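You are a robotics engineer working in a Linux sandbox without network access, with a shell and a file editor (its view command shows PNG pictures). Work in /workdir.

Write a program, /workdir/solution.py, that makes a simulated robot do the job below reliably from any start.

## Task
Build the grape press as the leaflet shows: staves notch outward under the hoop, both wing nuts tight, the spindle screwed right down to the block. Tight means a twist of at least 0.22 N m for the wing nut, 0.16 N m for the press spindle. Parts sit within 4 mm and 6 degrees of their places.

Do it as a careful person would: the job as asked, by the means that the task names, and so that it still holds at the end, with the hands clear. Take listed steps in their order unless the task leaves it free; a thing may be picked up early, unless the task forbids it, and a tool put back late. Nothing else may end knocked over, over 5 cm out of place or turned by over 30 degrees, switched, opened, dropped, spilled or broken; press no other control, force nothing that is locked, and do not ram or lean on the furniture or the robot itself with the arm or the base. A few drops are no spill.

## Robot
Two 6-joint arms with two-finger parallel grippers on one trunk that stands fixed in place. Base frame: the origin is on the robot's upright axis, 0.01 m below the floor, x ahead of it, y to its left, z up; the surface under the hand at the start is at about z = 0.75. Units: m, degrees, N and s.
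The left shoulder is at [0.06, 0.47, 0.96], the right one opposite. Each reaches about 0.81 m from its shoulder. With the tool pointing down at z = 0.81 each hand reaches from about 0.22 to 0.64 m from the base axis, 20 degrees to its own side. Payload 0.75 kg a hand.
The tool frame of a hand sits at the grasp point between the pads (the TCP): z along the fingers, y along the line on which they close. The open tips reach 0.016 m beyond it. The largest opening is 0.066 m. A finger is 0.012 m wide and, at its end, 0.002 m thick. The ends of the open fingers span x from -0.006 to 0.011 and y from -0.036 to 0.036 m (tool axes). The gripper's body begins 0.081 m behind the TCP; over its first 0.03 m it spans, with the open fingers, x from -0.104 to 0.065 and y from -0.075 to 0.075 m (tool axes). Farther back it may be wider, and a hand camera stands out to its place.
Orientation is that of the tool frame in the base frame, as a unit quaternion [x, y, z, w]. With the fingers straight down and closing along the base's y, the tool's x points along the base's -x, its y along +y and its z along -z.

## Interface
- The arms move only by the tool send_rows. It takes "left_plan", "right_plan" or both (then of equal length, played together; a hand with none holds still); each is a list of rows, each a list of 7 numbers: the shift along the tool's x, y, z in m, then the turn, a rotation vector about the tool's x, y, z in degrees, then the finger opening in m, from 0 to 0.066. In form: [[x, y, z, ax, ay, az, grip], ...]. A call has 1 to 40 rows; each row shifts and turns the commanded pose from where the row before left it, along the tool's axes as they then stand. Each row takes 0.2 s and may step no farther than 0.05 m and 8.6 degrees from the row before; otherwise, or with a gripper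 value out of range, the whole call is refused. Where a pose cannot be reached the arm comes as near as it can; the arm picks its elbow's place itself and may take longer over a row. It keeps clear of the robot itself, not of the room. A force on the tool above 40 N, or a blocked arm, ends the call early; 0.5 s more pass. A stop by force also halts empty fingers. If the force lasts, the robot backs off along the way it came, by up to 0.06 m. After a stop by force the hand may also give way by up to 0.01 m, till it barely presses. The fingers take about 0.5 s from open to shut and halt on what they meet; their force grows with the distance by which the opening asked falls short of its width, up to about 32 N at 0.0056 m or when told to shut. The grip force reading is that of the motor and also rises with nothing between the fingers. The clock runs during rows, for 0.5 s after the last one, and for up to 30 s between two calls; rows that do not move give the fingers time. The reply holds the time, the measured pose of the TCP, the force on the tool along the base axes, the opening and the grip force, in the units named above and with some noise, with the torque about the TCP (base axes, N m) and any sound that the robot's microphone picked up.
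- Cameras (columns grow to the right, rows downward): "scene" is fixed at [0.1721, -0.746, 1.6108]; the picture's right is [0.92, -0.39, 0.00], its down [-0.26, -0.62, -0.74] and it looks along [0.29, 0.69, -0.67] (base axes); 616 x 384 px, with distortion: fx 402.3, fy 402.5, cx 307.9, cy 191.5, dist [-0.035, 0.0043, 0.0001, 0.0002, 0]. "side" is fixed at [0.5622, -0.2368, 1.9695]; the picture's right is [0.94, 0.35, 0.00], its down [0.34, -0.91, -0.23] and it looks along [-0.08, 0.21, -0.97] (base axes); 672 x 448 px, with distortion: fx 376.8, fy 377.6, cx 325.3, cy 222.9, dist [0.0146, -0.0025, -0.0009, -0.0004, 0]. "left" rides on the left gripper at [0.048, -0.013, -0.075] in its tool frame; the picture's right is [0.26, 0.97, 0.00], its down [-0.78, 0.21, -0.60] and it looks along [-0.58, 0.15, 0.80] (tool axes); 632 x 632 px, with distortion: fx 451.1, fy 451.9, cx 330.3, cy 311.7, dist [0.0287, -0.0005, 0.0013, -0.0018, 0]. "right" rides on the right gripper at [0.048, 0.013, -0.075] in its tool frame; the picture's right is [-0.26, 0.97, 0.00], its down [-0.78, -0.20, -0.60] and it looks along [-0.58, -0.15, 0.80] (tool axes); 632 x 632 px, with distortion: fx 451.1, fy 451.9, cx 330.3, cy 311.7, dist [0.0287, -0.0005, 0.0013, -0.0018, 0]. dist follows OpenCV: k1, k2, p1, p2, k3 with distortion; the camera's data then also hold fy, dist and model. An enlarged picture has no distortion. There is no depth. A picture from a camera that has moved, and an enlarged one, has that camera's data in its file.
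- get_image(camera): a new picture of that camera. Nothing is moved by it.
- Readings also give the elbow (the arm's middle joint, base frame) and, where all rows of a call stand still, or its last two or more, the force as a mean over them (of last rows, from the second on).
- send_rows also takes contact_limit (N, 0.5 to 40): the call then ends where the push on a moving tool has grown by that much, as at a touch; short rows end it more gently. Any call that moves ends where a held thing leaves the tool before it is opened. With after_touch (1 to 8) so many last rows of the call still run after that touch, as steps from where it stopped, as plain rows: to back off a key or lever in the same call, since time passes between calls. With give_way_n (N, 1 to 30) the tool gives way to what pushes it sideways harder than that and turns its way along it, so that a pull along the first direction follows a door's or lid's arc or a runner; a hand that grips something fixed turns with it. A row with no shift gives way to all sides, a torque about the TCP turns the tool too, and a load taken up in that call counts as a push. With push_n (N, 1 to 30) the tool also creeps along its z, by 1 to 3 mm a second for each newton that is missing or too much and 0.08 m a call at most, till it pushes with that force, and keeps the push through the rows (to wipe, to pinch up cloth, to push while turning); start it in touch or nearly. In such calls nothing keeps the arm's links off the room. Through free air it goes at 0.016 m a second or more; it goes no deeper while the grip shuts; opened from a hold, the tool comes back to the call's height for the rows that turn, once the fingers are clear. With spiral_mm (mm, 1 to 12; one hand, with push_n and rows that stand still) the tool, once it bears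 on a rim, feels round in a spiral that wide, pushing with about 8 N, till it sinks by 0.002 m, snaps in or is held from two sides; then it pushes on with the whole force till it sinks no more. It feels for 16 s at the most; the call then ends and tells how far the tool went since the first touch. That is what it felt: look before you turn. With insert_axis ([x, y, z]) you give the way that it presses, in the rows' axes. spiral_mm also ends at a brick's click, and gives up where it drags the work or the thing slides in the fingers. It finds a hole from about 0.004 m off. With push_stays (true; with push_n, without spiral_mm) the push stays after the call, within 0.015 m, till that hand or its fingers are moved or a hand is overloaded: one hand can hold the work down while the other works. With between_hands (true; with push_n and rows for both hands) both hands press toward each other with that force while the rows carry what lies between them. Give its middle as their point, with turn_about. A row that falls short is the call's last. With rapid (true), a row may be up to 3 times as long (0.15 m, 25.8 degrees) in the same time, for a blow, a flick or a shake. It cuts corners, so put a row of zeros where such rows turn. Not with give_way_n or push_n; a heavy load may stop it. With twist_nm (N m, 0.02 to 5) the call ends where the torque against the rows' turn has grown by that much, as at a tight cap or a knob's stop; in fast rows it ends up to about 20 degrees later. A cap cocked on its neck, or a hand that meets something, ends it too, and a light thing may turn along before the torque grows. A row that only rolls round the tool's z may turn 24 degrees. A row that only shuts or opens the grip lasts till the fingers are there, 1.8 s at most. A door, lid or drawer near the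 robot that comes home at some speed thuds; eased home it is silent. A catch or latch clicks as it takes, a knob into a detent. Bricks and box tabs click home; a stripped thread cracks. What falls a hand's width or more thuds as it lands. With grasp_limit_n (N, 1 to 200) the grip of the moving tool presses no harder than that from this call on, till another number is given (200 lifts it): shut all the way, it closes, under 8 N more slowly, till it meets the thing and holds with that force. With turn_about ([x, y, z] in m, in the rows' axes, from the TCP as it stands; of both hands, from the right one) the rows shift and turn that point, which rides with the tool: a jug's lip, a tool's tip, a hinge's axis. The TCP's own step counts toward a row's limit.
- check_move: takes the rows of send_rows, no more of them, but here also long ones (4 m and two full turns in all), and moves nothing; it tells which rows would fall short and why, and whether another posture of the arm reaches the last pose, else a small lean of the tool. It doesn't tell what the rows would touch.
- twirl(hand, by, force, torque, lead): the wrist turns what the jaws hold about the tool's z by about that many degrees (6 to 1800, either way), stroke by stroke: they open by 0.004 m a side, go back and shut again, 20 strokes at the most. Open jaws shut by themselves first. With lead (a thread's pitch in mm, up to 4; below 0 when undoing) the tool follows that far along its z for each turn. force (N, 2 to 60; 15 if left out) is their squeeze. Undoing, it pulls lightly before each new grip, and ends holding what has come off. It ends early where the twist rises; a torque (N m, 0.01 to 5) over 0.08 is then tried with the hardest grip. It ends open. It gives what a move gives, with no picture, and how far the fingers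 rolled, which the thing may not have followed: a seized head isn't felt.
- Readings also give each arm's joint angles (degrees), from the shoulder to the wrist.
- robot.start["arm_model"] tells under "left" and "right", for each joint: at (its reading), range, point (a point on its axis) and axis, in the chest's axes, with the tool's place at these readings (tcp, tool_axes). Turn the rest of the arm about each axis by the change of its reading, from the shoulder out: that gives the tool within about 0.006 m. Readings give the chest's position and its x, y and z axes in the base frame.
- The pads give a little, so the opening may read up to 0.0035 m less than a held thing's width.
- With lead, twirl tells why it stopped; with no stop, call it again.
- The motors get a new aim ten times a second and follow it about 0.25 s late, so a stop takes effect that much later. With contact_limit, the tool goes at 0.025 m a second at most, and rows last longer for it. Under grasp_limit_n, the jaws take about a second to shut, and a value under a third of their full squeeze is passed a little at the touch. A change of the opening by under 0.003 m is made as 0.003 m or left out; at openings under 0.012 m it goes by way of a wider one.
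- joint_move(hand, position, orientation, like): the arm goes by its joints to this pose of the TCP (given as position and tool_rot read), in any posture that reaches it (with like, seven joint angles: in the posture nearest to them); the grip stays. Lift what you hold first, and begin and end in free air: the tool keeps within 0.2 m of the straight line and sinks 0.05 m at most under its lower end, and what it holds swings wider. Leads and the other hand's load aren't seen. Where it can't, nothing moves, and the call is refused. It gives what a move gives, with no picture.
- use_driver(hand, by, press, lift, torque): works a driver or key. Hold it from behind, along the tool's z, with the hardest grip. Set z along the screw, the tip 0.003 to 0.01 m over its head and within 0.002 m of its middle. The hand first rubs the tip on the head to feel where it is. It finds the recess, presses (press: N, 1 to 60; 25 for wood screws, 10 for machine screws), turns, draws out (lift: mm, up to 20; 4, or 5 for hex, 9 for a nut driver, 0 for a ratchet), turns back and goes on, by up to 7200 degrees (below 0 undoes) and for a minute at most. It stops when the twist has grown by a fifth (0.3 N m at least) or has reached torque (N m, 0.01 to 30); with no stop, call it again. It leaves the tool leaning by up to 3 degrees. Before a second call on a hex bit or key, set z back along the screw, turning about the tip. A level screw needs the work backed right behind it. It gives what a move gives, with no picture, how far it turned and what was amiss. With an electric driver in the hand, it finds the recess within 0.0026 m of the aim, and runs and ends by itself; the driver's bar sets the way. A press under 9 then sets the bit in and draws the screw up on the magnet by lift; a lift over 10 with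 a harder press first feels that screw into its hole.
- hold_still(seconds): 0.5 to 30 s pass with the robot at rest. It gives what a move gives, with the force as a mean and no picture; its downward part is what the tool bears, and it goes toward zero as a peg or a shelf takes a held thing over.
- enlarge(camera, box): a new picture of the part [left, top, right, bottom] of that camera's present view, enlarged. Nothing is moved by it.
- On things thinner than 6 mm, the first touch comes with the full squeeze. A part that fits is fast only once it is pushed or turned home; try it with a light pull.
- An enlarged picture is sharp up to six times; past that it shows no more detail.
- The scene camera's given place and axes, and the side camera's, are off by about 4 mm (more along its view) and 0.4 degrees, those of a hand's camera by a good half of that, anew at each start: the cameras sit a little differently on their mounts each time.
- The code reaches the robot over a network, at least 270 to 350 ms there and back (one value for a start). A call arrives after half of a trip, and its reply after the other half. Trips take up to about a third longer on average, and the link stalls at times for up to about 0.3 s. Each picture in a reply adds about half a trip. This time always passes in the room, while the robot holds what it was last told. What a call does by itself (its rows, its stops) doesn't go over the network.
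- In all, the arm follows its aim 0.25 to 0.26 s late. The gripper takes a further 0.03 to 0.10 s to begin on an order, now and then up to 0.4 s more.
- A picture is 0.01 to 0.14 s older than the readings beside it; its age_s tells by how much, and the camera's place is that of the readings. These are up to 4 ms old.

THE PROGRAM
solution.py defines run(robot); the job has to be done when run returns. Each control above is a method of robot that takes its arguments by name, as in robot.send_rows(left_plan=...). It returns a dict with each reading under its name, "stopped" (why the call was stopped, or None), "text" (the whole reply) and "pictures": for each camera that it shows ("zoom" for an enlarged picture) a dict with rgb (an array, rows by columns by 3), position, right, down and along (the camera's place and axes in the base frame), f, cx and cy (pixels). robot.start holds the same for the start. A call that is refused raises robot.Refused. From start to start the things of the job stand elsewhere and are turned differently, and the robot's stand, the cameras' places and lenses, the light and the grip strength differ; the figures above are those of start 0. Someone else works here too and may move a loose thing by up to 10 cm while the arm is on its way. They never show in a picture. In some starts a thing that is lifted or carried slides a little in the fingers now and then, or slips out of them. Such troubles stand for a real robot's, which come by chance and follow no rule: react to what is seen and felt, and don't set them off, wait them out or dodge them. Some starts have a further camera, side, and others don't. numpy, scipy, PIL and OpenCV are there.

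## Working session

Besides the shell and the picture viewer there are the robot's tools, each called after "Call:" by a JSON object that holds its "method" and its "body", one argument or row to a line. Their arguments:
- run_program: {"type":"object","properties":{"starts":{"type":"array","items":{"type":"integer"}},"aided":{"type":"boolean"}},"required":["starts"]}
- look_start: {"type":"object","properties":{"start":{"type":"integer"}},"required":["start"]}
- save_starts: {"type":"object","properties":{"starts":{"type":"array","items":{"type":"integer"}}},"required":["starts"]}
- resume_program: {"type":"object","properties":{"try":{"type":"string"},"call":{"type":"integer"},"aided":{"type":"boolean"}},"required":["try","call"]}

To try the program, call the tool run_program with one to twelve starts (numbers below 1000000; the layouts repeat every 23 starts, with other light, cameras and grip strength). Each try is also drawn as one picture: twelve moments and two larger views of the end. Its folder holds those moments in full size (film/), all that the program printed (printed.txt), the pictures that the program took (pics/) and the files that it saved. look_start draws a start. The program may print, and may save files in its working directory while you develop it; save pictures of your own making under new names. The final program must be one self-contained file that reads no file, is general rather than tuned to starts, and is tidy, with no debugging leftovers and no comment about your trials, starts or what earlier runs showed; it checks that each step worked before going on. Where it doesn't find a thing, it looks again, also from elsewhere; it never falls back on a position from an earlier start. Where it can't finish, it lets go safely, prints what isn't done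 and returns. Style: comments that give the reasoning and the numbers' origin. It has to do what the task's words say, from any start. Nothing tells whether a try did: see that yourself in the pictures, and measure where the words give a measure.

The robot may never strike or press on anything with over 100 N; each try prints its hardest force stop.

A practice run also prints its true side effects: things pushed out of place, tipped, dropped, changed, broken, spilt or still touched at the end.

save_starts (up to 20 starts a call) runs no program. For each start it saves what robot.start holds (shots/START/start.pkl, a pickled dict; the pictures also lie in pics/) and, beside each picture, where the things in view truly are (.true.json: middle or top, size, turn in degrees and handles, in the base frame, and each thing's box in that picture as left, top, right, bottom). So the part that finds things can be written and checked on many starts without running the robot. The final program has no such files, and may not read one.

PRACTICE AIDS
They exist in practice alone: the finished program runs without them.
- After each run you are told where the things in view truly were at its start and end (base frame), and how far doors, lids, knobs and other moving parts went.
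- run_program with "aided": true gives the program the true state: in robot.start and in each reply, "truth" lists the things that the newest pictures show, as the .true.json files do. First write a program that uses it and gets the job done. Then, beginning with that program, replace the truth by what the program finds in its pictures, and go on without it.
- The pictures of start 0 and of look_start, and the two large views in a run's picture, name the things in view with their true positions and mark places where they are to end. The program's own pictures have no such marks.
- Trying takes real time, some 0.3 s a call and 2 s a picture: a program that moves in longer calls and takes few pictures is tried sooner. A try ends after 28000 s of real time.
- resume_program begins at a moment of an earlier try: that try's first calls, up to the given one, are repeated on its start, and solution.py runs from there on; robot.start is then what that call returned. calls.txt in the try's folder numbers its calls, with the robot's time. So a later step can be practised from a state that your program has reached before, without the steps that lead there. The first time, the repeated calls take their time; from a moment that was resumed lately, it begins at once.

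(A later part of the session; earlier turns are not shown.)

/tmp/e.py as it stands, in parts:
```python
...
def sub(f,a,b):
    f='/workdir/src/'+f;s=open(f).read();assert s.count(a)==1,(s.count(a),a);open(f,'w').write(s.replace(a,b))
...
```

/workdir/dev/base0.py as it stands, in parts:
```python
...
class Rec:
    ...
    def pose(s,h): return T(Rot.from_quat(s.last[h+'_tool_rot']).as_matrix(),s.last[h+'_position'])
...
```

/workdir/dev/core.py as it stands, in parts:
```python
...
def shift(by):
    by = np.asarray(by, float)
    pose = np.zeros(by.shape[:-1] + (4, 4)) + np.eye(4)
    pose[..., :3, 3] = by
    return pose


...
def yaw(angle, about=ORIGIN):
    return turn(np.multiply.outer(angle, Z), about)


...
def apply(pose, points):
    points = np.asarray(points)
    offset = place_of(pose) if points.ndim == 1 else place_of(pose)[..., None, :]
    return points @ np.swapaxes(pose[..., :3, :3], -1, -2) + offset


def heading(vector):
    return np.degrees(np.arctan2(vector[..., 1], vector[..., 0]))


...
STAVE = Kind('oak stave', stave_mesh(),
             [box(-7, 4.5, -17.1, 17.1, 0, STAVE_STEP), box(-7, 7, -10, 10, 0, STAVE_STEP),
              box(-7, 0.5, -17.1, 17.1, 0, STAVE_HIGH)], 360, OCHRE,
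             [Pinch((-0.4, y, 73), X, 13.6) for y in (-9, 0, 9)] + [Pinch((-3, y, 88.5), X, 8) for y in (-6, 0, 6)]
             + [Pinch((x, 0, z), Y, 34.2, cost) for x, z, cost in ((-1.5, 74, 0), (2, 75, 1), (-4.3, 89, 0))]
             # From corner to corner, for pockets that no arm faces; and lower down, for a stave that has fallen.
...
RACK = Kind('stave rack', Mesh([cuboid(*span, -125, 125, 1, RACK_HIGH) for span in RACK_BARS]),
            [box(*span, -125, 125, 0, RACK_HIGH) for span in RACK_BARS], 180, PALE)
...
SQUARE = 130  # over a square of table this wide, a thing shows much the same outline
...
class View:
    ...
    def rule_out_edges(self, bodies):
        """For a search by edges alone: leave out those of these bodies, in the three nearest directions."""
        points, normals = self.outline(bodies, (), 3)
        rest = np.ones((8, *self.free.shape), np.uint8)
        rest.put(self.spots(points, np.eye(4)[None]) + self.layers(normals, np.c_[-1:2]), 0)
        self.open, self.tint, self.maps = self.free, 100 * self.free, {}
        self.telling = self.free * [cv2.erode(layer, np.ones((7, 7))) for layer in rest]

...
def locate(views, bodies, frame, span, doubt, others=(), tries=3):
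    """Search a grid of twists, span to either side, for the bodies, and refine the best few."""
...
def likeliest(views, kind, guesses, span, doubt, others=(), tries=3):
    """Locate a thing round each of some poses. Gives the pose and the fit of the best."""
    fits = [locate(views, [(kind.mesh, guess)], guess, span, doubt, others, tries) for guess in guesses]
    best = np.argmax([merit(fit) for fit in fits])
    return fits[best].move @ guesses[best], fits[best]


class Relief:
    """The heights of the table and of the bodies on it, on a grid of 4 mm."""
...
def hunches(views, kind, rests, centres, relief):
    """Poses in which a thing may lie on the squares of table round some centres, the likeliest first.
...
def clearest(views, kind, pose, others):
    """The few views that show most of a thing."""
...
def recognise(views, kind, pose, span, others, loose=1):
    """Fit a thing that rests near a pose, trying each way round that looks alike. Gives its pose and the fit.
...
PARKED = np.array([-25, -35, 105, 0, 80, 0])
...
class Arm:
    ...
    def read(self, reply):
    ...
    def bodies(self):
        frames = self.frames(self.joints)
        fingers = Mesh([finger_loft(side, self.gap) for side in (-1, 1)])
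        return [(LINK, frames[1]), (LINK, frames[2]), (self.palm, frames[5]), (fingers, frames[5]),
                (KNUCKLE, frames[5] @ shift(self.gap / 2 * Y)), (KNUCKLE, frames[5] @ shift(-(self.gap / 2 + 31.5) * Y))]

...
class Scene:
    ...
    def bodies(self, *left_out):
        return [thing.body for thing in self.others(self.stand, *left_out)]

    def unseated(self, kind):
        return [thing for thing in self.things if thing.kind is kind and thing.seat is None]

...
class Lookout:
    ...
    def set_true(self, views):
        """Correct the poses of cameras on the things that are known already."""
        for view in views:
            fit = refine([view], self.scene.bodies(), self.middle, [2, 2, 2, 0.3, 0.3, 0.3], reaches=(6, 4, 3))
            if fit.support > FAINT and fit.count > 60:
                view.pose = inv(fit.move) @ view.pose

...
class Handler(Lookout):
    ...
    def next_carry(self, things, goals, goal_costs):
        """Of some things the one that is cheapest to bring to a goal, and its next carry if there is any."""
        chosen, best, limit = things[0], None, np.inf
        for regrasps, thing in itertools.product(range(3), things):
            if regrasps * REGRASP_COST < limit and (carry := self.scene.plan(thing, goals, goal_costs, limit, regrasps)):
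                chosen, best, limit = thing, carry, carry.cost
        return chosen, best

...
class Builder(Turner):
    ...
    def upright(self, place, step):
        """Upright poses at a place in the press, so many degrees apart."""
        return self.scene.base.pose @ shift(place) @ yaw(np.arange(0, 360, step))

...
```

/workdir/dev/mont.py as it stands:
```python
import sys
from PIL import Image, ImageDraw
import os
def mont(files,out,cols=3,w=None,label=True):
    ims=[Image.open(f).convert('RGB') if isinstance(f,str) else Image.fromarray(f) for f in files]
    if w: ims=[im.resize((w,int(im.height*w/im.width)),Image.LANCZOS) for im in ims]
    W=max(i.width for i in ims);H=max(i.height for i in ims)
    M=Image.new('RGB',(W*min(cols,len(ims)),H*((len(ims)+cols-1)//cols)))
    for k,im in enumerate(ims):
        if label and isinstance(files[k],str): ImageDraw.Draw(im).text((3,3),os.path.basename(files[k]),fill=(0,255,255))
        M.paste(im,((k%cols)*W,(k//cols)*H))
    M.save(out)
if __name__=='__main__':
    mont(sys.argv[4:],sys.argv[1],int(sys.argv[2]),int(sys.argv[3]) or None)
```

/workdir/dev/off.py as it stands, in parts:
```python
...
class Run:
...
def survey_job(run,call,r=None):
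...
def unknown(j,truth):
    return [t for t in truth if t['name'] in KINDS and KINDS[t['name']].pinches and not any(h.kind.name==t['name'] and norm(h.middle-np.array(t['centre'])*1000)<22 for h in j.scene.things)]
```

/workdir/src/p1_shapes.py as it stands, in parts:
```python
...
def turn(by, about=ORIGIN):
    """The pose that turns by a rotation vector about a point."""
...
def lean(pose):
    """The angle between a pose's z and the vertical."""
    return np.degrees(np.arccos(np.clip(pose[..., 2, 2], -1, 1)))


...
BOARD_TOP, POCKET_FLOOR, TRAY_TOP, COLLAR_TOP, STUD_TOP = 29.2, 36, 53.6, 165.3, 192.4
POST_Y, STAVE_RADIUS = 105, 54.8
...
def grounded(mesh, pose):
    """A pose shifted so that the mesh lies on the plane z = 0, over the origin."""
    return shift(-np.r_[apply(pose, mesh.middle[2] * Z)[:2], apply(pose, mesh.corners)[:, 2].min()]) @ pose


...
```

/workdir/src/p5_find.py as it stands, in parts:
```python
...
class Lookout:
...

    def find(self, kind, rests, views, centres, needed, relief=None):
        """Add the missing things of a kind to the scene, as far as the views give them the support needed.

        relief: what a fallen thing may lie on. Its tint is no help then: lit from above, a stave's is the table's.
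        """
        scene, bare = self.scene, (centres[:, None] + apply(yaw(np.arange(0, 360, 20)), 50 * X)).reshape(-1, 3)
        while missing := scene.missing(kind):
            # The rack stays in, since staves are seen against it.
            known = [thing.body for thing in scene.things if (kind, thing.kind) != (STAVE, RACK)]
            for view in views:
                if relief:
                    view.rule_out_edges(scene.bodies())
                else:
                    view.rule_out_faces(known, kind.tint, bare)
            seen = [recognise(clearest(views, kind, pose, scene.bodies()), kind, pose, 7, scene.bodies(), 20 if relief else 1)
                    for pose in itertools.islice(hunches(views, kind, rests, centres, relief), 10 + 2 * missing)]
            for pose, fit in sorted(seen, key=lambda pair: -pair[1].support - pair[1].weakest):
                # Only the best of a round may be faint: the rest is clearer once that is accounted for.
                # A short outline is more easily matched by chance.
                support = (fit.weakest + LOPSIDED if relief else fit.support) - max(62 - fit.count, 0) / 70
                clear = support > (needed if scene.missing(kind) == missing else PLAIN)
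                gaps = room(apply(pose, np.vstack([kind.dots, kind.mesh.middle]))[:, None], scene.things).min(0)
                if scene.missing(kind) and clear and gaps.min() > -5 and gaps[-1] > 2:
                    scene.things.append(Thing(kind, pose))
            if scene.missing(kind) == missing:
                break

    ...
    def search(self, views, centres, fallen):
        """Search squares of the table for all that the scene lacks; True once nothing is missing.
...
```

View /tmp/m.png

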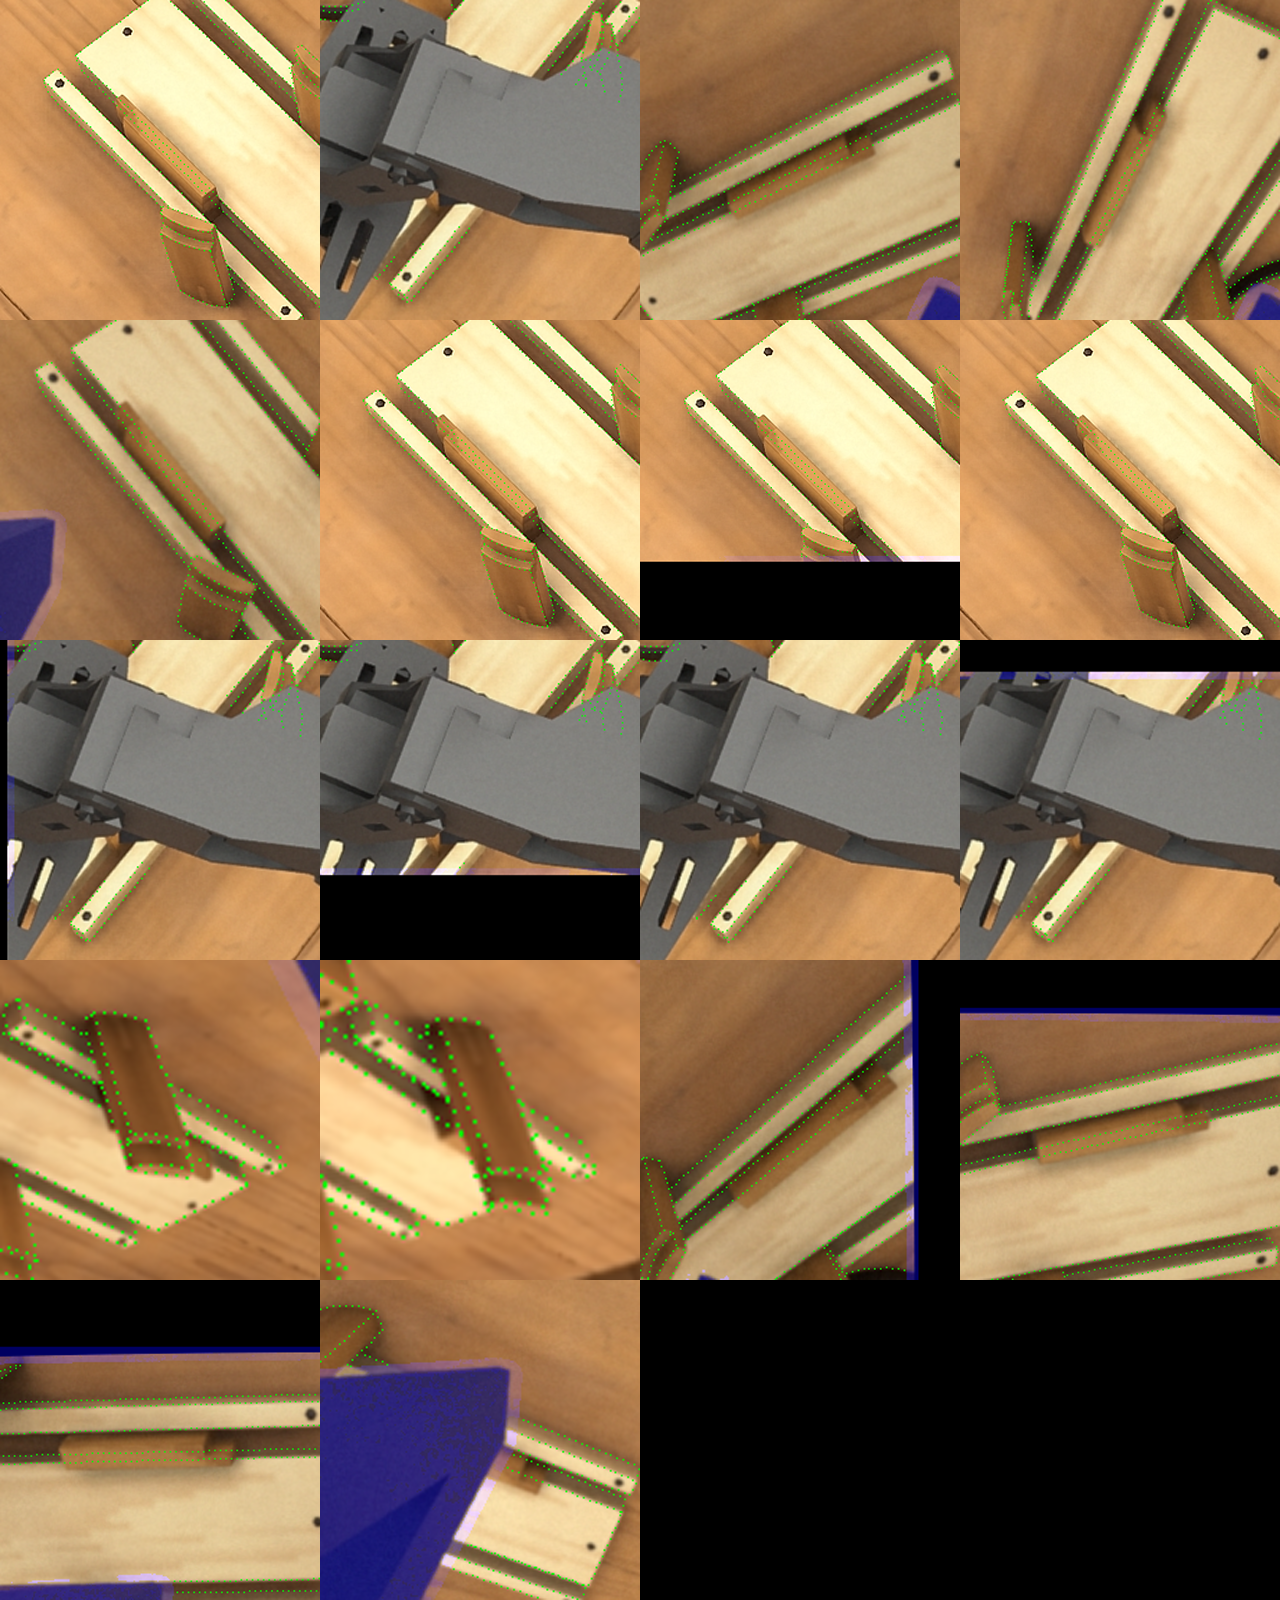

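```bash
cd /workdir && cat src/p1_shapes.py | sed -n 1,400p
```

```text
"""Build the grape press with two soft, roughly calibrated arms.

The plan follows the leaflet: plate, eight staves, hoop, block, beam, wing nuts, spindle.

* Every thing has a mesh, and is found by laying the mesh's outline on the edges in pictures.
* The press base is screwed down, so it serves as the calibration target: pictures of it tell
  how far each arm and camera truly is from its readings.
* Grasps are chosen so that both ends of a carry are in reach and clear of everything else.
  Where no such grasp exists, the part is set down on a free spot and taken anew.
* The press stands too far off for an upright tool, so threads are turned by swinging the
  leaning hand round the thread's axis, stroke by stroke.

Lengths are in mm and angles in degrees; only calls to the robot use metres. A pose is a 4 x 4
matrix. The sizes of the parts come from fitting these meshes to close pictures of them.
"""
import functools
import itertools
from collections import namedtuple

import cv2
import numpy as np
from numpy.linalg import inv, norm
from scipy.spatial.transform import Rotation

X, Y, Z = np.eye(3)
ORIGIN = np.zeros(3)


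class Trouble(Exception):
    """A step did not work; the text says which."""


class Lost(Trouble):
    """A thing is not where it was, or has slipped out of the fingers."""

    def __init__(self, thing):
        super().__init__(f'the {thing.kind.name} keeps getting lost')
        self.thing = thing


# ---------------------------------------------------------------------------------------------
# Poses. All helpers also take stacks of vectors or poses.
# ---------------------------------------------------------------------------------------------

def shift(by):
    by = np.asarray(by, float)
    pose = np.zeros(by.shape[:-1] + (4, 4)) + np.eye(4)
    pose[..., :3, 3] = by
    return pose


def turn(by, about=ORIGIN):
    """The pose that turns by a rotation vector about a point."""
    by = np.asarray(by, float)
    rot = Rotation.from_rotvec(by.reshape(-1, 3), degrees=True).as_matrix().reshape(by.shape + (3,))
    pose = shift(about - rot @ about)
    pose[..., :3, :3] = rot
    return pose


def yaw(angle, about=ORIGIN):
    return turn(np.multiply.outer(angle, Z), about)


def twist(six):
    """The pose for three shifts and a rotation vector."""
    return shift(six[..., :3]) @ turn(six[..., 3:])


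def untwist(pose):
    rot = Rotation.from_matrix(pose[..., :3, :3]).as_rotvec(degrees=True)
    return np.concatenate([pose[..., :3, 3], rot], -1)


def above(pose, height):
    return shift(height * Z) @ pose


def place_of(pose):
    return pose[..., :3, 3]


def apply(pose, points):
    points = np.asarray(points)
    offset = place_of(pose) if points.ndim == 1 else place_of(pose)[..., None, :]
    return points @ np.swapaxes(pose[..., :3, :3], -1, -2) + offset


def heading(vector):
    return np.degrees(np.arctan2(vector[..., 1], vector[..., 0]))


def lean(pose):
    """The angle between a pose's z and the vertical."""
    return np.degrees(np.arccos(np.clip(pose[..., 2, 2], -1, 1)))


def grid(*values):
    """All combinations of some values, as one flat array for each."""
    return [column.ravel() for column in np.meshgrid(*values)]


def wrap(angle, period=360):
    return (angle + period / 2) % period - period / 2


# ---------------------------------------------------------------------------------------------
# Meshes (for seeing) and solids (for keeping clear)
# ---------------------------------------------------------------------------------------------

def lathe(profile, at=(0, 0), n=24):
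    """A loft (a stack of rings of points) from (radius, height) pairs."""
    a = np.arange(n) * 2 * np.pi / n
    grow = 1 + (np.pi / n) ** 2 / 3  # gives the polygon the circle's mean radius
    return np.array([np.c_[at[0] + grow * r * np.cos(a), at[1] + grow * r * np.sin(a), np.full(n, z)]
                     for r, z in profile])


def prism(corners, z0, z1):
    corners = np.array(corners, float)
    middle = 0 * corners + corners.mean(0)
    return np.array([np.c_[ring, np.full(len(ring), z)]
                     for ring, z in ((middle, z0), (corners, z0), (corners, z1), (middle, z1))])


def slab(corners, half_width):
    """A prism along y, from corners in x and z."""
    return prism(corners, -half_width, half_width)[..., [0, 2, 1]] * [1, -1, 1]


def cuboid(x0, x1, y0, y1, z0, z1):
    return prism([(x0, y0), (x1, y0), (x1, y1), (x0, y1)], z0, z1)


class Mesh:
    """Quads with their normals, and edges as (end, end, normal of one face, of the other)."""

    def __init__(self, lofts):
        quads, normals, edges = [], [], []
        for loft in lofts:
            beside = np.roll(loft, -1, 1)
            quad = np.stack([loft[:-1], beside[:-1], beside[1:], loft[1:]], 2)
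            normal = np.cross(quad[:, :, 2] - quad[:, :, 0], quad[:, :, 3] - quad[:, :, 1])
            normal = np.where(normal.any(2, keepdims=True), normal, np.roll(normal, 1, 0))  # no area, no bend
            normal /= norm(normal, axis=2, keepdims=True) + 1e-12
            quads.append(quad.reshape(-1, 4, 3))
            normals.append(normal.reshape(-1, 3))
            edges.append(np.stack([loft[1:-1], beside[1:-1], normal[:-1], normal[1:]], 2))
            edges.append(np.stack([beside[:-1], beside[1:], normal, np.roll(normal, -1, 1)], 2))
        self.quads, self.normals = np.concatenate(quads), np.concatenate(normals)
        self.edges = np.concatenate([edge.reshape(-1, 4, 3) for edge in edges])
        self.sharp = (self.edges[:, 2] * self.edges[:, 3]).sum(1) < 0.72  # bent by more than 44 degrees
        self.corners = np.unique(self.quads.reshape(-1, 3).round(2), axis=0)
        self.half = np.ptp(self.corners, axis=0) / 2
        self.middle = self.corners.min(0) + self.half
        self.radius = norm(self.corners - self.middle, axis=1).max()

    @functools.cache
    def dots(self, spacing):
        """Points all over the surface: of each cell of a grid, the outermost."""
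        dots = []
        for a, b, c, d in self.quads:
            s = np.linspace(0, 1, int(2 * max(norm(b - a), norm(c - d)) / spacing) + 2)[:, None, None]
            t = np.linspace(0, 1, int(2 * max(norm(d - a), norm(c - b)) / spacing) + 2)[:, None]
            dots.append(((a + s * (b - a)) * (1 - t) + (d + s * (c - d)) * t).reshape(-1, 3))
        dots = np.concatenate(dots)
        dots = dots[np.argsort(-norm(dots - self.middle, axis=1))]
        return dots[np.unique(np.round(dots / spacing).astype(int), axis=0, return_index=True)[1]]


def box(x0, x1, y0, y1, z0, z1):
    return 'box', np.float32([x0, y0, z0]), np.float32([x1, y1, z1]), None


def tube(r0, r1, z0, z1, y=0):
    """A tube along z; with r0 = 0, a cylinder."""
    return 'tube', np.float32([r0 or -r1, z0]), np.float32([r1, z1]), y


def distance(solid, x, y, z):
    """How far points are from a solid; below 0 inside it."""
    form, low, high, axis_y = solid
    coords = (x, y, z) if form == 'box' else (np.sqrt(x * x + (y - axis_y) ** 2), z)
    beyond = [np.maximum(a - c, c - b) for a, b, c in zip(low, high, coords)]
    return np.sqrt(sum(np.maximum(b, 0) ** 2 for b in beyond)) + np.minimum(np.max(beyond, 0), 0)


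# ---------------------------------------------------------------------------------------------
# The things. Each has its origin under its middle when it stands as in the finished press.
# ---------------------------------------------------------------------------------------------

# Heights above the table, in the press; its x points away from the spout, the posts lie on y.
BOARD_TOP, POCKET_FLOOR, TRAY_TOP, COLLAR_TOP, STUD_TOP = 29.2, 36, 53.6, 165.3, 192.4
POST_Y, STAVE_RADIUS = 105, 54.8
# Heights in the parts.
PLATE_THICK, PLATE_HIGH, STAVE_STEP, STAVE_HIGH, BLOCK_HIGH = 11.8, 41, 81, 95, 85.2
BEAM_THICK, BOSS_TOP, KNOB_FOOT, KNOB_TOP = 16, 22, 70.8, 82.9
NUT_LEAD_IN, SPINDLE_LEAD_IN = 2, 26  # so far they slide on before the thread takes
LUG = 7.8  # the thickness of the hoop's two lugs
RACK_HIGH, HOLDER_HIGH, LEAFLET_HIGH = 18, 28.4, 268


def base_mesh():
    lofts = [cuboid(-85, 85, -130, 130, 1, BOARD_TOP), cuboid(-104.7, -80, -11, 11, BOARD_TOP, POCKET_FLOOR),
             lathe([(0, BOARD_TOP), (82, BOARD_TOP), (82, 45.8), (77.5, 45.8), (77.5, POCKET_FLOOR),
                    (67.9, POCKET_FLOOR), (67.9, TRAY_TOP), (62.1, TRAY_TOP), (62.1, POCKET_FLOOR),
                    (0, POCKET_FLOOR)], n=48)]
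    # The pockets lie between a ring and an octagon, parted by wedges.
    corners = yaw(22.5 + 45 * np.arange(8))
    lofts.append(prism(apply(corners, 51.3 * X)[:, :2], POCKET_FLOOR, TRAY_TOP))
    wedge = prism([(50.4, -1.46), (61.9, -6.33), (61.9, 6.33), (50.4, 1.46)], POCKET_FLOOR, TRAY_TOP)
    lofts += [wedge @ corner[:3, :3].T for corner in corners]
    for side in (-1, 1):
        lofts.append(lathe([(0, BOARD_TOP), (13, BOARD_TOP), (13, 36), (8, 36), (8, 161.5), (11.1, 161.5),
                            (11.1, COLLAR_TOP), (4.75, COLLAR_TOP), (4.75, STUD_TOP - 1),
                            (3.85, STUD_TOP), (0, STUD_TOP)], (0, side * POST_Y)))
        lofts.append(cuboid(-104.7, -80, side * 12.5 - 1.5, side * 12.5 + 1.5, BOARD_TOP, 41))
    return Mesh(lofts)


def stave_mesh():
    """Flat towards -x; rounded and notched at the top towards +x, which is to face outward."""
    def section(apex, radius):
        arc = [(apex - radius + np.sqrt(radius ** 2 - y ** 2), y) for y in np.linspace(-17.1, 17.1, 9)]
        return [(-7, 17.1), (-7, -17.1)] + arc
    return Mesh([np.concatenate([prism(section(7, 57), 1, STAVE_STEP)[:3],
                                 prism(section(1.15, 55), STAVE_STEP, STAVE_HIGH)[1:]])])


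def hoop_mesh():
    wall = [(58.4, 0), (62.5, 0), (62.5, 14), (58.4, 14)]
    return Mesh([lathe(wall + wall[:2], n=48),
                 cuboid(62, 82.5, -3.9, 3.9, 0, 14), cuboid(-82.5, -62, -3.9, 3.9, 0, 14)])


def beam_mesh():
    boss = [(0, BEAM_THICK), (16, BEAM_THICK), (16, BOSS_TOP), (8.8, BOSS_TOP), (7.4, 20), (7.4, BEAM_THICK)]
    hole = [(5.7, BEAM_THICK + 0.05), (5.6, BEAM_THICK + 0.05), (5.6, 0)]
    return Mesh([cuboid(-18, 18, -125, 125, 0, BEAM_THICK), lathe(boss),
                 lathe(hole, (0, POST_Y)), lathe(hole, (0, -POST_Y))])


def nut_mesh():
    wing = slab([(8.7, 3.6), (19.9, 10.4), (20.5, 11.4), (20.6, 22.4), (13.8, 22.5), (7.5, 12.4)], 2.2)
    return Mesh([lathe([(5.1, 0), (10.5, 0), (9, 12.7), (5.1, 12.7), (5.1, 0)]), wing, wing * [-1, -1, 1]])


def spindle_mesh():
    knob = lathe([(0, 68), (26.7, KNOB_FOOT), (26.7, KNOB_TOP), (0, 85.6)], n=48)
    knob[..., :2] *= (1 - 0.068 * (1 - np.cos(np.arange(48) * np.pi / 4)))[:, None]  # six lobes
    ridges = [(r, z + dz) for z in np.arange(7.4, 60, 6) for r, dz in ((5.5, -2.3), (7, -0.8), (7, 0.8), (5.5, 2.3))]
    return Mesh([knob, lathe([(0, 0), (5.5, 0), *ridges, (5.5, 59.1), (7, 60.6), (7, 69)], n=12)])


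def grounded(mesh, pose):
    """A pose shifted so that the mesh lies on the plane z = 0, over the origin."""
    return shift(-np.r_[apply(pose, mesh.middle[2] * Z)[:2], apply(pose, mesh.corners)[:, 2].min()]) @ pose


class Kind:
    """What things of one kind share.

    period: the turn about z after which it looks the same (0 for round things).
    tint: weights for the logarithms of red, green and blue that give about 1 more on it than on the table.
    pinches: where it can be taken; things without any are fixed.
    tips: the turns from upright that give the ways it can lie on the table.
    twins: the turns after which it looks nearly the same.
    """

    def __init__(self, name, mesh, solids, period=360, tint=None, pinches=(), tips=(ORIGIN,), twins=(), kg=0.04):
        self.name, self.mesh, self.solids, self.period = name, mesh, solids, period
        self.tint, self.pinches, self.kg = tint, pinches, kg
        self.dots = mesh.dots(8 if pinches else 20)
        self.few_dots = self.dots[::len(self.dots) // 40 + 1]
        self.twins = turn([ORIGIN, *twins], mesh.middle)
        self.rests = np.array([grounded(mesh, tip) for tip in turn(tips)])

    def slants(self):
        """The further ways it can lie where something props it, with its corners 10 mm or 11 degrees apart in them."""
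        tips = (turn(np.outer(np.arange(0, 110, 2), Y))[:, None] @ yaw(np.arange(0, 360, 3))).reshape(-1, 4, 4)
        alike = (self.twins[:, None] @ yaw(np.arange(0, 360, self.period or 3))).reshape(-1, 4, 4)
        chosen, sizes = list(self.rests), self.mesh.half ** 2
        for pose in chosen:
            ups, others = tips[:, None, 2, :3], (pose @ alike)[:, 2, :3]
            apart = ((ups - others) ** 2).sum(2) * sizes.sum() - np.cross(ups, others) ** 2 @ sizes
            tips = tips[apart.min(1) > max(10, self.mesh.radius / 5) ** 2]
            if pose is chosen[-1] and len(tips):
                chosen.append(grounded(self.mesh, tips[0]))
        return chosen[len(self.rests):]


# The point between the fingertips, the line on which they close, the width there, how much less
# firm it is (as a cost for planning), and how far the fingertips go past the point.
Pinch = namedtuple('Pinch', 'point line width cost bite', defaults=(0, 0))


def across(height, width, angles, cost=0):
    """Pinches across the z axis."""
    return [Pinch(height * Z, apply(yaw(angle), X), width, cost) for angle in angles]


PALE, OCHRE, RED, GREY = (-2, 2, 2), (0, 7, -7), (3, -3, 0), (-3, -0.5, 3)
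BASE = Kind('press base', base_mesh(),
            [box(-85, 85, -130, 130, 0, BOARD_TOP), box(-105, -80, -14, 14, BOARD_TOP, 41),
             tube(0, 82, 0, POCKET_FLOOR), tube(0, 48, 0, TRAY_TOP), tube(62, 68, 0, TRAY_TOP), tube(77, 82, 0, 46)]
            + [tube(0, r, z0, z1, y) for y in (-POST_Y, POST_Y)
               for r, z0, z1 in ((8, 0, 162), (11, 161, COLLAR_TOP), (5, COLLAR_TOP, STUD_TOP))])
PLATE = Kind('pressing plate',
             Mesh([lathe([(0, 1.2), (45.3, 1.2), (45.3, PLATE_THICK), (12, PLATE_THICK), (12, 37.8),
                          (10.1, PLATE_HIGH), (0, PLATE_HIGH)], n=36)]),
             [tube(0, 45.3, 0, PLATE_THICK), tube(0, 12, 0, PLATE_HIGH)], 0, PALE,
             across(28, 24, range(0, 180, 15)))
STAVE = Kind('oak stave', stave_mesh(),
             [box(-7, 4.5, -17.1, 17.1, 0, STAVE_STEP), box(-7, 7, -10, 10, 0, STAVE_STEP),
              box(-7, 0.5, -17.1, 17.1, 0, STAVE_HIGH)], 360, OCHRE,
             [Pinch((-0.4, y, 73), X, 13.6) for y in (-9, 0, 9)] + [Pinch((-3, y, 88.5), X, 8) for y in (-6, 0, 6)]
             + [Pinch((x, 0, z), Y, 34.2, cost) for x, z, cost in ((-1.5, 74, 0), (2, 75, 1), (-4.3, 89, 0))]
             # From corner to corner, for pockets that no arm faces; and lower down, for a stave that has fallen.
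             + [Pinch((-1.3, 0, 71), apply(yaw(angle), Y), 36, 8, 7) for angle in (-19, 19)]
             + [Pinch((-1.5, y, z), line, width, 4) for z in (12, 35, 58)
                for y, line, width in ((0, Y, 34.2), (-9, X, 13.6), (9, X, 13.6))],
             [ORIGIN, -90 * Y, 90 * Y, 90 * X, -90 * X], 180 * np.eye(3))
HOOP = Kind('iron hoop', hoop_mesh(),
            [tube(58.4, 62.5, 0, 14), box(62, 82.5, -3.9, 3.9, 0, 14), box(-82.5, -62, -3.9, 3.9, 0, 14)],
            180, GREY, [Pinch(60.45 * way + 7.5 * Z, way, 4.1) for way in apply(yaw(np.arange(0, 360, 7.5)), X)]
            + [Pinch((side * x, 0, z), Y, LUG, cost) for side in (-1, 1) for x, z, cost in ((72, 7, 0), (77, 9, 8))],
            twins=np.outer(np.arange(20, 180, 20), Z), kg=0.2)
BLOCK = Kind('pressing block',
             Mesh([lathe([(0, 0), (22.8, 0), (22.8, 80.2), (21.1, 83.2), (14.1, 83.2), (14.1, BLOCK_HIGH),
                          (0, BLOCK_HIGH)], n=32)]),
             [tube(0, 22.8, 0, BLOCK_HIGH)], 0, OCHRE,
             across(68, 45.6, range(0, 180, 15)), [ORIGIN, 90 * X], [180 * X], 0.1)
BEAM = Kind('press beam', beam_mesh(),
            [box(-18, 18, -125, 125, 0, BEAM_THICK), tube(0, 16, 0, BOSS_TOP)], 180, RED,
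            across(8, 36, [0]) + across(20.5, 32, range(15, 180, 15), 6), [ORIGIN, 90 * Y], kg=0.3)
NUT = Kind('wing nut', nut_mesh(), [tube(0, 10, 0, 12.7), box(-20.6, 20.6, -2.2, 2.2, 8, 22.5)], 180, OCHRE,
           across(7, 19.4, [90]) + across(16, 41.2, [0], 12),
           [ORIGIN, 123 * X, (96.4, -12.7, 11.2), (96.4, 12.7, -11.2), 180 * X])
SPINDLE = Kind('press spindle', spindle_mesh(), [tube(0, 7, 0, 71), tube(0, 26.3, KNOB_FOOT, KNOB_TOP)], 60,
               GREY, across(77, 52.6, [0, 60, 120]) + across(58, 14, range(0, 180, 20)) + across(42, 14, range(0, 180, 20))
               + [Pinch(apply(yaw(angle), (17, 0, 77)), Z, 18) for angle in range(0, 360, 30)],
               [75 * X, ORIGIN, 180 * X], [15 * Z, 30 * Z, 45 * Z], 0.1)
RACK_BARS = (-65, -53), (-37, 37), (53, 65)
RACK = Kind('stave rack', Mesh([cuboid(*span, -125, 125, 1, RACK_HIGH) for span in RACK_BARS]),
            [box(*span, -125, 125, 0, RACK_HIGH) for span in RACK_BARS], 180, PALE)
HOLDER = Kind('spindle holder',
              Mesh([cuboid(-22, 22, -30, 30, 1, HOLDER_HIGH),
                    lathe([(7.3, HOLDER_HIGH + 0.05), (7.2, HOLDER_HIGH + 0.05), (7.2, 1)])]),
              [tube(7.3, 22, 0, HOLDER_HIGH)] + [box(-22, 22, y, y + 22, 0, HOLDER_HIGH) for y in (-30, 8)],
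              180, PALE)
LEAFLET = Kind('leaflet', Mesh([slab([(0, 0), (3, 0), (151, LEAFLET_HIGH), (148, LEAFLET_HIGH)], 211)]),
               [box(0.55 * z, 193, -211, 211, z, z + 27) for z in range(0, LEAFLET_HIGH, 27)])
# The robot's own platform, in the base frame, grown by the 13 mm that the cameras may misplace the table by.
STAND = Kind('platform', Mesh([cuboid(-220, 193, -613, 613, 700, 848)]), [box(-220, 193, -613, 613, 700, 848)])

# In the order of searching: what is easy to see comes first and then misleads no more.
STOCK = {RACK: 1, HOOP: 1, PLATE: 1, BEAM: 1, HOLDER: 1, BLOCK: 1, NUT: 2, SPINDLE: 1, STAVE: 8}


class Thing:
    def __init__(self, kind, pose, seat=None):
        self.kind, self.pose = kind, pose
        self.seat = seat  # its pose in the finished press, once it is there

    @property
    def rests(self):
        """Ways to rest that lead from its kind's first one to the one that it is nearest to."""
        alike = self.kind.rests[:, None] @ yaw(np.arange(0, 360, self.kind.period or 3))
        likeness = alike[..., 2, :3] @ self.pose[2, :3]
        return [alike[k, likeness[k].argmax()] for k in np.unique(np.minimum([0, 1, 9], likeness.max(1).argmax()))]

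    @property
    def loose(self):
        """How much less sure its height and lean are than those of a thing that rests flat."""
        return 1 if self.rests[-1][2, :3] @ self.pose[2, :3] > np.cos(np.radians(3)) else 8

    @property
    def body(self):
        return self.kind.mesh, self.pose

    @property
    def middle(self):
        return apply(self.pose, self.kind.mesh.middle)
```

```bash
cd /workdir && cat > dev/t2.py <<'E'
from off import *
r=Run('062_start74',352)
j,V,truth,pts=survey_job('062_start74',377,r)
U=unknown(j,truth);c=np.array(U[0]['centre'])*1000;s=j.scene
rack=s.unseated(RACK)[0];print(apply(inv(rack.pose),c),s.table,rack.pose[2,3])
j.set_true(V)
for v in V: v.rule_out_edges(s.bodies())
rel=Relief(s.table,s.bodies())
near=np.array(pts[0]) if len(np.shape(pts))>1 else pts
print(pts)
sq=np.r_[c[:2]+[30,-40],s.table]+[(x, y, 0) for x in (-SQUARE, 0, SQUARE) for y in (-SQUARE, 0, SQUARE)]
for name,rests in ('plain',STAVE.rests),('aligned',yaw(heading(rack.pose[:3,0]))@STAVE.rests):
    t=time.time();H=list(itertools.islice(hunches(V,STAVE,rests,sq,rel),12));print(name,time.time()-t)
    for h in H[:5]:
        p,f=recognise(clearest(V,STAVE,h,s.bodies()),STAVE,h,7,s.bodies(),20)
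        print(apply(inv(rack.pose)@h,STAVE.mesh.middle),apply(inv(rack.pose)@p,STAVE.mesh.middle),(inv(rack.pose)@p)[2,:3],f[2:])
G=[rack.pose@shift(x*X)@STAVE.rests[3]@t for x in (-45,45) for t in STAVE.twins]
t=time.time()
p,f=likeliest(V,STAVE,G,[0,0,120,0,0,0],[2,2,100,2,2,10],s.bodies());print(time.time()-t,apply(inv(rack.pose)@p,STAVE.mesh.middle),(inv(rack.pose)@p)[2,:3],f[2:])
E
timeout 400 dev/py t2.py
```

```text
[-45.71  26.69  12.23] 748.1689490582845 748.636380989492
[[286.8  232.87 748.17]
 [286.8  362.87 748.17]
 [286.8  492.87 748.17]
 [416.8  232.87 748.17]
 [416.8  362.87 748.17]
 [416.8  492.87 748.17]
 [546.8  232.87 748.17]
 [546.8  362.87 748.17]
 [546.8  492.87 748.17]]
plain 8.076154232025146
[-46.04  21.89  17.67] [-44.05  23.27  16.66] [-0.02  1.    0.01] (np.float32(0.7080513), np.float64(0.6594979056075477), 303)
[-40.74  21.26  35.07] [-41.89  24.91  23.56] [ 0.1  -0.98  0.14] (np.float32(0.43659428), np.float64(0.2969273876955969), 395)
[156.24  89.5    7.41] [156.84  89.63  19.55] [-1.    0.03 -0.1 ] (np.float32(0.16349773), np.float64(0.07535372065034597), 50)
[36.42 34.3  24.99] [49.09 38.5  15.11] [ 0.95 -0.29  0.11] (np.float32(0.44250515), np.float64(0.11458007103354072), 178)
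[-26.19 137.8   25.03] [-19.67 138.13  16.16] [-0.98  0.2  -0.09] (np.float32(0.28334215), np.float64(0.022499193594488005), 252)
aligned 7.490768194198608
[-40.74  21.26  35.2 ] [-39.49  27.46  15.89] [ 0.12 -0.99  0.02] (np.float32(0.58249885), np.float64(0.11274572150636807), 385)
[42.04 33.69 24.95] [51.34 30.7   8.36] [-0.96 -0.26 -0.01] (np.float32(0.8151633), np.float64(0.17212790145589543), 169)
[-26.19 137.8   25.04] [-19.65 138.08  15.95] [-0.98  0.2  -0.09] (np.float32(0.29248053), np.float64(0.022208263730638965), 250)
[-45.53  27.23  35.18] [-44.56  23.35  29.71] [-0.2   0.98 -0.01] (np.float32(0.3762975), np.float64(0.1448479482921577), 329)
[162.47  94.5    7.49] [163.55  94.82  22.48] [ 0.99 -0.02  0.11] (np.float32(0.37211397), np.float64(0.02130417334358785), 39)
0.5782177448272705 [-44.06  23.17  16.73] [-0.02  1.    0.  ] (np.float32(0.7015131), np.float64(0.6736349533921105), 297)
```

```bash
cd /workdir && cat > /tmp/ed.py <<'E'
exec(open('/tmp/e.py').read())
sub('p5_find.py','''    def find(self, kind, rests, views, centres, needed, relief=None):''','''    def slot_hunches(self, views):
        """Poses in which a stave may have toppled along a slot of the rack, where its edges pass for the rack's."""
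        for rack, side, angle in itertools.product(self.scene.unseated(RACK), (-1, 1), range(-60, 91, 30)):
            slot = rack.pose @ shift(side * RACK_SLOT * X)
            guess = slot @ grounded(STAVE.mesh, turn(angle * X))
            yield locate(views, [(STAVE.mesh, guess)], slot, [0, 130, 0, 12, 0, 0], [2, 100, 5, 15, 5, 2],
                         self.scene.bodies()).move @ guess

    def find(self, kind, rests, views, centres, needed, relief=None):''')
sub('p5_find.py','''            seen = [recognise(clearest(views, kind, pose, scene.bodies()), kind, pose, 7, scene.bodies(), 20 if relief else 1)
                    for pose in itertools.islice(hunches(views, kind, rests, centres, relief), 10 + 2 * missing)]
''','''            poses = [*itertools.islice(hunches(views, kind, rests, centres, relief), 10 + 2 * missing),
                     *(self.slot_hunches(views) if relief and kind is STAVE else ())]
            seen = [recognise(clearest(views, kind, pose, scene.bodies()), kind, pose, 7, scene.bodies(), 20 if relief else 1)
                    for pose in poses]
''')
sub('p1_shapes.py',"RACK_BARS = (-65, -53), (-37, 37), (53, 65)\n","RACK_BARS, RACK_SLOT = [(-65, -53), (-37, 37), (53, 65)], 45\n")
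E
python3 /tmp/ed.py && python3 dev/build.py && cat > dev/t2.py <<'E'
from off import *
r=Run('062_start74',352)
j,V,truth,pts=survey_job('062_start74',377,r);s=j.scene
rack=s.unseated(RACK)[0]
t=time.time();print(j.search(V,pts,True),time.time()-t)
th=s.things[-1];print(apply(inv(rack.pose),th.middle),th.pose[2,:3])
for a in j.arms: a.joints=PARKED+0.
pockets = j.upright(POCKET_FLOOR * Z, 45) @ shift(STAVE_RADIUS * X)
seats=[t.seat for t in s.things if t.kind is STAVE and t.seat is not None]
cost=np.array([np.inf if any(np.allclose(p,q) for q in seats) else 0 for p in pockets])
_,c=j.next_carry([th],pockets,cost);print(c and (c.cost,c.arm.name,c.width,c.final,lean(c.start@c.grasp),lean(c.target@c.grasp)))
E
timeout 400 dev/py t2.py; dev/sum.sh 062_start72 | cut -c1-150; dev/sum.sh 062_start74 500 | cut -c1-150
```

```text
True 73.60780620574951
[-41.66   9.23  17.06] [ 0.01  1.   -0.  ]
(np.float64(13.579287184726345), 'left', np.float64(13.6), np.False_, np.float64(165.0978801126273), np.float64(165.0))

[106] pressing plate right 24 swivel 0 [0. 0. 28.] tilt 30 cost 0.3 final True at [144.7 -80.1 0.4 0.2 5.]  >32
[156] st right 34.2 swivel 0 [-4.3 0. 89.] tilt 30 cost 0.4 final True at [-210.9 315.9 -0.8 0.4 -103.1]  >19
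[196] st right 8.0 swivel 0 [-3. -6. 88.5] tilt 30 cost 1.8 final True at [-44.2 213.2 -1.6 0.3 179.7]  F F F F F
[216] ! send_rows right hand out of reach, approached as far as the arm can: row 5 (row 5: joint 5 at its end (1 is at the shoulde
[217] ! send_rows right hand out of reach, approached as far as the arm can: row 5 (row 5: joint 5 at its end (1 is at the shoulde
[218] ! send_rows right hand out of reach, approached as far as the arm can: row 4 (row 4: joint 5 at its end (1 is at the shoulde
[222] ! send_rows right hand out of reach, approached as far as the arm can: row 3 (row 3: joint 5 at its end (1 is at the shoulde
[233] ! send_rows right hand out of reach, approached as far as the arm can: row 17 (row 17: joint 5 at its end (1 is at the shoul
[244] put False 38
[244] ASIDE st
[246] ! send_rows right hand out of reach, approached as far as the arm can: row 2 (row 2: joint 6 at its end (1 is at the shoulde
[247] ! send_rows right hand out of reach, approached as far as the arm can: row 1 (row 1: joint 6 at its end (1 is at the shoulde
[249] ! send_rows right hand out of reach, approached as far as the arm can: row 1 (row 1: joint 6 at its end (1 is at the shoulde
[250] ! send_rows right hand out of reach, approached as far as the arm can: row 1 (row 1: joint 6 at its end (1 is at the shoulde
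[251] ! send_rows right hand out of reach, approached as far as the arm can: row 1 (row 1: joint 6 at its end (1 is at the shoulde
[281] LOST st [40.8 -467.6 -1. 0. 154.] ['fetch', 'inspect']
[282] ! send_rows right hand out of reach, approached as far as the arm can: row 2 (row 2: joint 6 at its end (1 is at the shoulde
[293] FOUND st [26. -453.5 7.1 90.8 45.1] ([0.43, -0.62, 0.73], 57.0, 90, [0.73, 0.74])
[297] st left 34.2 swivel 0 [-4.3 0. 89.] tilt 45 cost 11.0 final False at [44.9 211.4 -0.5 0.4 -3.7] 
[309] LOST st [46.2 211.5 47.5 0.3 0.] ['fetch', 'take', 'travel', 'follow', 'send']
[321] FOUND st [44.7 213. -0.7 0.1 179.7] ([0.53, 0.01, 0.77], 176.0, 0, [0.73, 0.82])
[327] st left 34.2 swivel 0 [-1.5 0. 74.] tilt 45 cost 11.0 final False at [44.4 211.4 -0. 0.3 -4.] 
[359] st right 8.0 swivel 0 [-3. 0. 88.5] tilt 22 cost 0.9 final True at [-144.8 199.1 -0.7 0.1 -175.]  >19
[397] st right 34.2 swivel 0 [-4.3 0. 89.] tilt 52 cost 7.3 final True at [-111.3 345.8 -0.4 0.1 99.]  >26
[445] st left 34.2 swivel 0 [-1.5 0. 74.] tilt 53 cost 8.4 final True at [-89.5 427.2 0.4 0.6 -141.9]  >31
[494] st left 34.2 swivel 0 [-1.5 0. 74.] tilt 30 cost 10.7 final False at [52.9 488.4 1.1 0.4 -107.1] 
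[520] st right 8.0 swivel 0 [-3. 0. 88.5] tilt 30 cost 0.4 final True at [-142.6 199.4 -1.6 0.1 78.2]  >19
[559] st left 34.2 swivel 0 [-4.3 0. 89.] tilt 30 cost 10.6 final False at [44.6 341.3 -0.4 0. 179.5] 
[586] st right 8.0 swivel 0 [-3. 6. 88.5] tilt 30 cost 0.3 final True at [-144.1 200.1 -1.5 0.1 48.6]  >17
[629] st left 34.2 swivel 0 [-1.5 0. 74.] tilt 30 cost 10.6 final False at [43.7 277.1 0.6 0.4 -177.6] 
[655] st right 13.6 swivel 0 [-0.4 0. 73.] tilt 30 cost 0.3 final True at [-143.5 199.7 -1.4 0.2 49.3]  >21
[697] st right 34.2 swivel 0 [-1.5 0. 74.] tilt 8 cost 22.1 final False at [27.1 -453.8 7.6 90.2 56.4] 
[725] LOST st [-35.9 -517.8 7. 90. 49.] ['fetch', 'inspect']
[737] FOUND st [25.8 -446. 6.2 89.7 -44.4] ([0.43, -0.67, 0.73], -45.0, 90, [0.73, 0.74])
[745] LOST st [25.8 -446. 6.2 89.7 -44.4] ['fetch', 'inspect']
[757] FOUND st [-30.9 -423.5 6.1 89.9 135.2] ([0.37, -0.64, 0.73], 125.0, 90, [0.73, 0.74])
[765] st right 34.2 swivel 0 [-4.3 0. 89.] tilt 15 cost 12.3 final False at [-105.4 -485.3 8.2 90. 130.4] 
[789] st right 8.0 swivel 0 [-3. 6. 88.5] tilt 22 cost 0.5 final True at [-5.8 -483.4 -0.8 0.2 -83.9]  >24
[834] iron hoop left 4.1 swivel 0 [59.9 7.9 7.5] tilt 53 cost 17.1 final False at [207.4 317.8 0.9 0.4 80.8] 
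[844] SLIDE 1 3.73 3.64
[863] iron hoop right 7.8 swivel 0 [-72. -0. 7.] tilt 15 cost 0.8 final True at [-170.7 196.7 0.8 0.2 4.5]  >13
[894] pressing block right 45.6 swivel 0 [-0. 0. 68.] tilt 30 cost 0.3 final True at [127.3 -196.7 0. 0.2 3.]  >15
[930] press beam right 32 swivel 0 [0. -0. 20.5] tilt 38 cost 7.2 final True at [232.8 -392.8 0.2 0.3 168.5] 
[936] SLIDE 2 3.76 3.58 >18
[967] wing nut right 19.4 swivel 0 [0. 0. 7.] tilt 30 cost 0.6 final True at [-114. -178.9 0.2 0.2 135.2] 
[995] START NUT True 16
[1108] wing nut right 19.4 swivel 0 [0. 0. 7.] tilt 23 cost 2.2 final True at [-170.2 -469.1 0.6 0.1 172.3] 
[1147] START NUT True 29
[1293] press spindle right 14.0 swivel 0 [-0. 0. 42.] tilt 11 cost 6.0 final True at [94.5 -313.5 5.8 74.1 18.5]  >16
[1456] ! send_rows right hand out of reach, approached as far as the arm can: row 1 (row 1: the arm can't take that pose from this
[1469] END real 3290 cpu 432
 >26
[516] LOST press spindle [47.4 -280.1 6.3 74.8 52.2] ['fetch', 'inspect']
[528] FOUND press spindle [47.8 -280.1 6.1 74.8 52.2] ([0.60, -0.19, 0.76], 149.0, 74, [0.72, 0.79])
[534] iron hoop left 7.8 swivel 0 [-72. 0. 7.] tilt 30 cost 0.3 final True at [142.8 258.2 1. 0.4 -92.]  >36
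[591] pressing block right 45.6 swivel 0 [0. -0. 68.] tilt 52 cost 2.1 final True at [-45.5 -221.7 0.4 0.2 -15.4]  >15
[625] press beam right 32 swivel 0 [0. -0. 20.5] tilt 45 cost 29.7 final True at [184.3 -386.3 0.1 0.3 5.3] 
[631] SLIDE 6 3.96 3.59 F >16
[660] wing nut right 19.4 swivel 0 [0. 0. 7.] tilt 45 cost 2.3 final True at [-30.4 -355.6 0.8 0.2 72.6] 
[688] START NUT True 19
[697] !  row 29 (right hand): the held thing left the tool
[746] !  row 4 (right hand): the held thing left the tool
[799] !  row 11 (right hand): the held thing left the tool F
[875] wing nut right 19.4 swivel 0 [0. 0. 7.] tilt 8 cost 12.3 final False at [-137.2 -453. 0.9 0.1 12.8] 
[912] wing nut left 19.4 swivel 0 [0. 0. 7.] tilt 30 cost 0.6 final True at [-149.5 -72.9 0.2 0.1 -4.7] 
[937] START NUT True 15
[1052] press spindle right 18.0 swivel 0 [14.7 8.5 77.] tilt 27 cost 17.2 final False at [47.3 -280.5 5.9 74.6 53.5] 
[1078] press spindle left 14.0 swivel 0 [-0. 0. 42.] tilt 12 cost 12.1 final True at [-192.4 -202.5 5.3 74.9 173.1]  F F F F F >26
[1254] END real 3379 cpu 802
```

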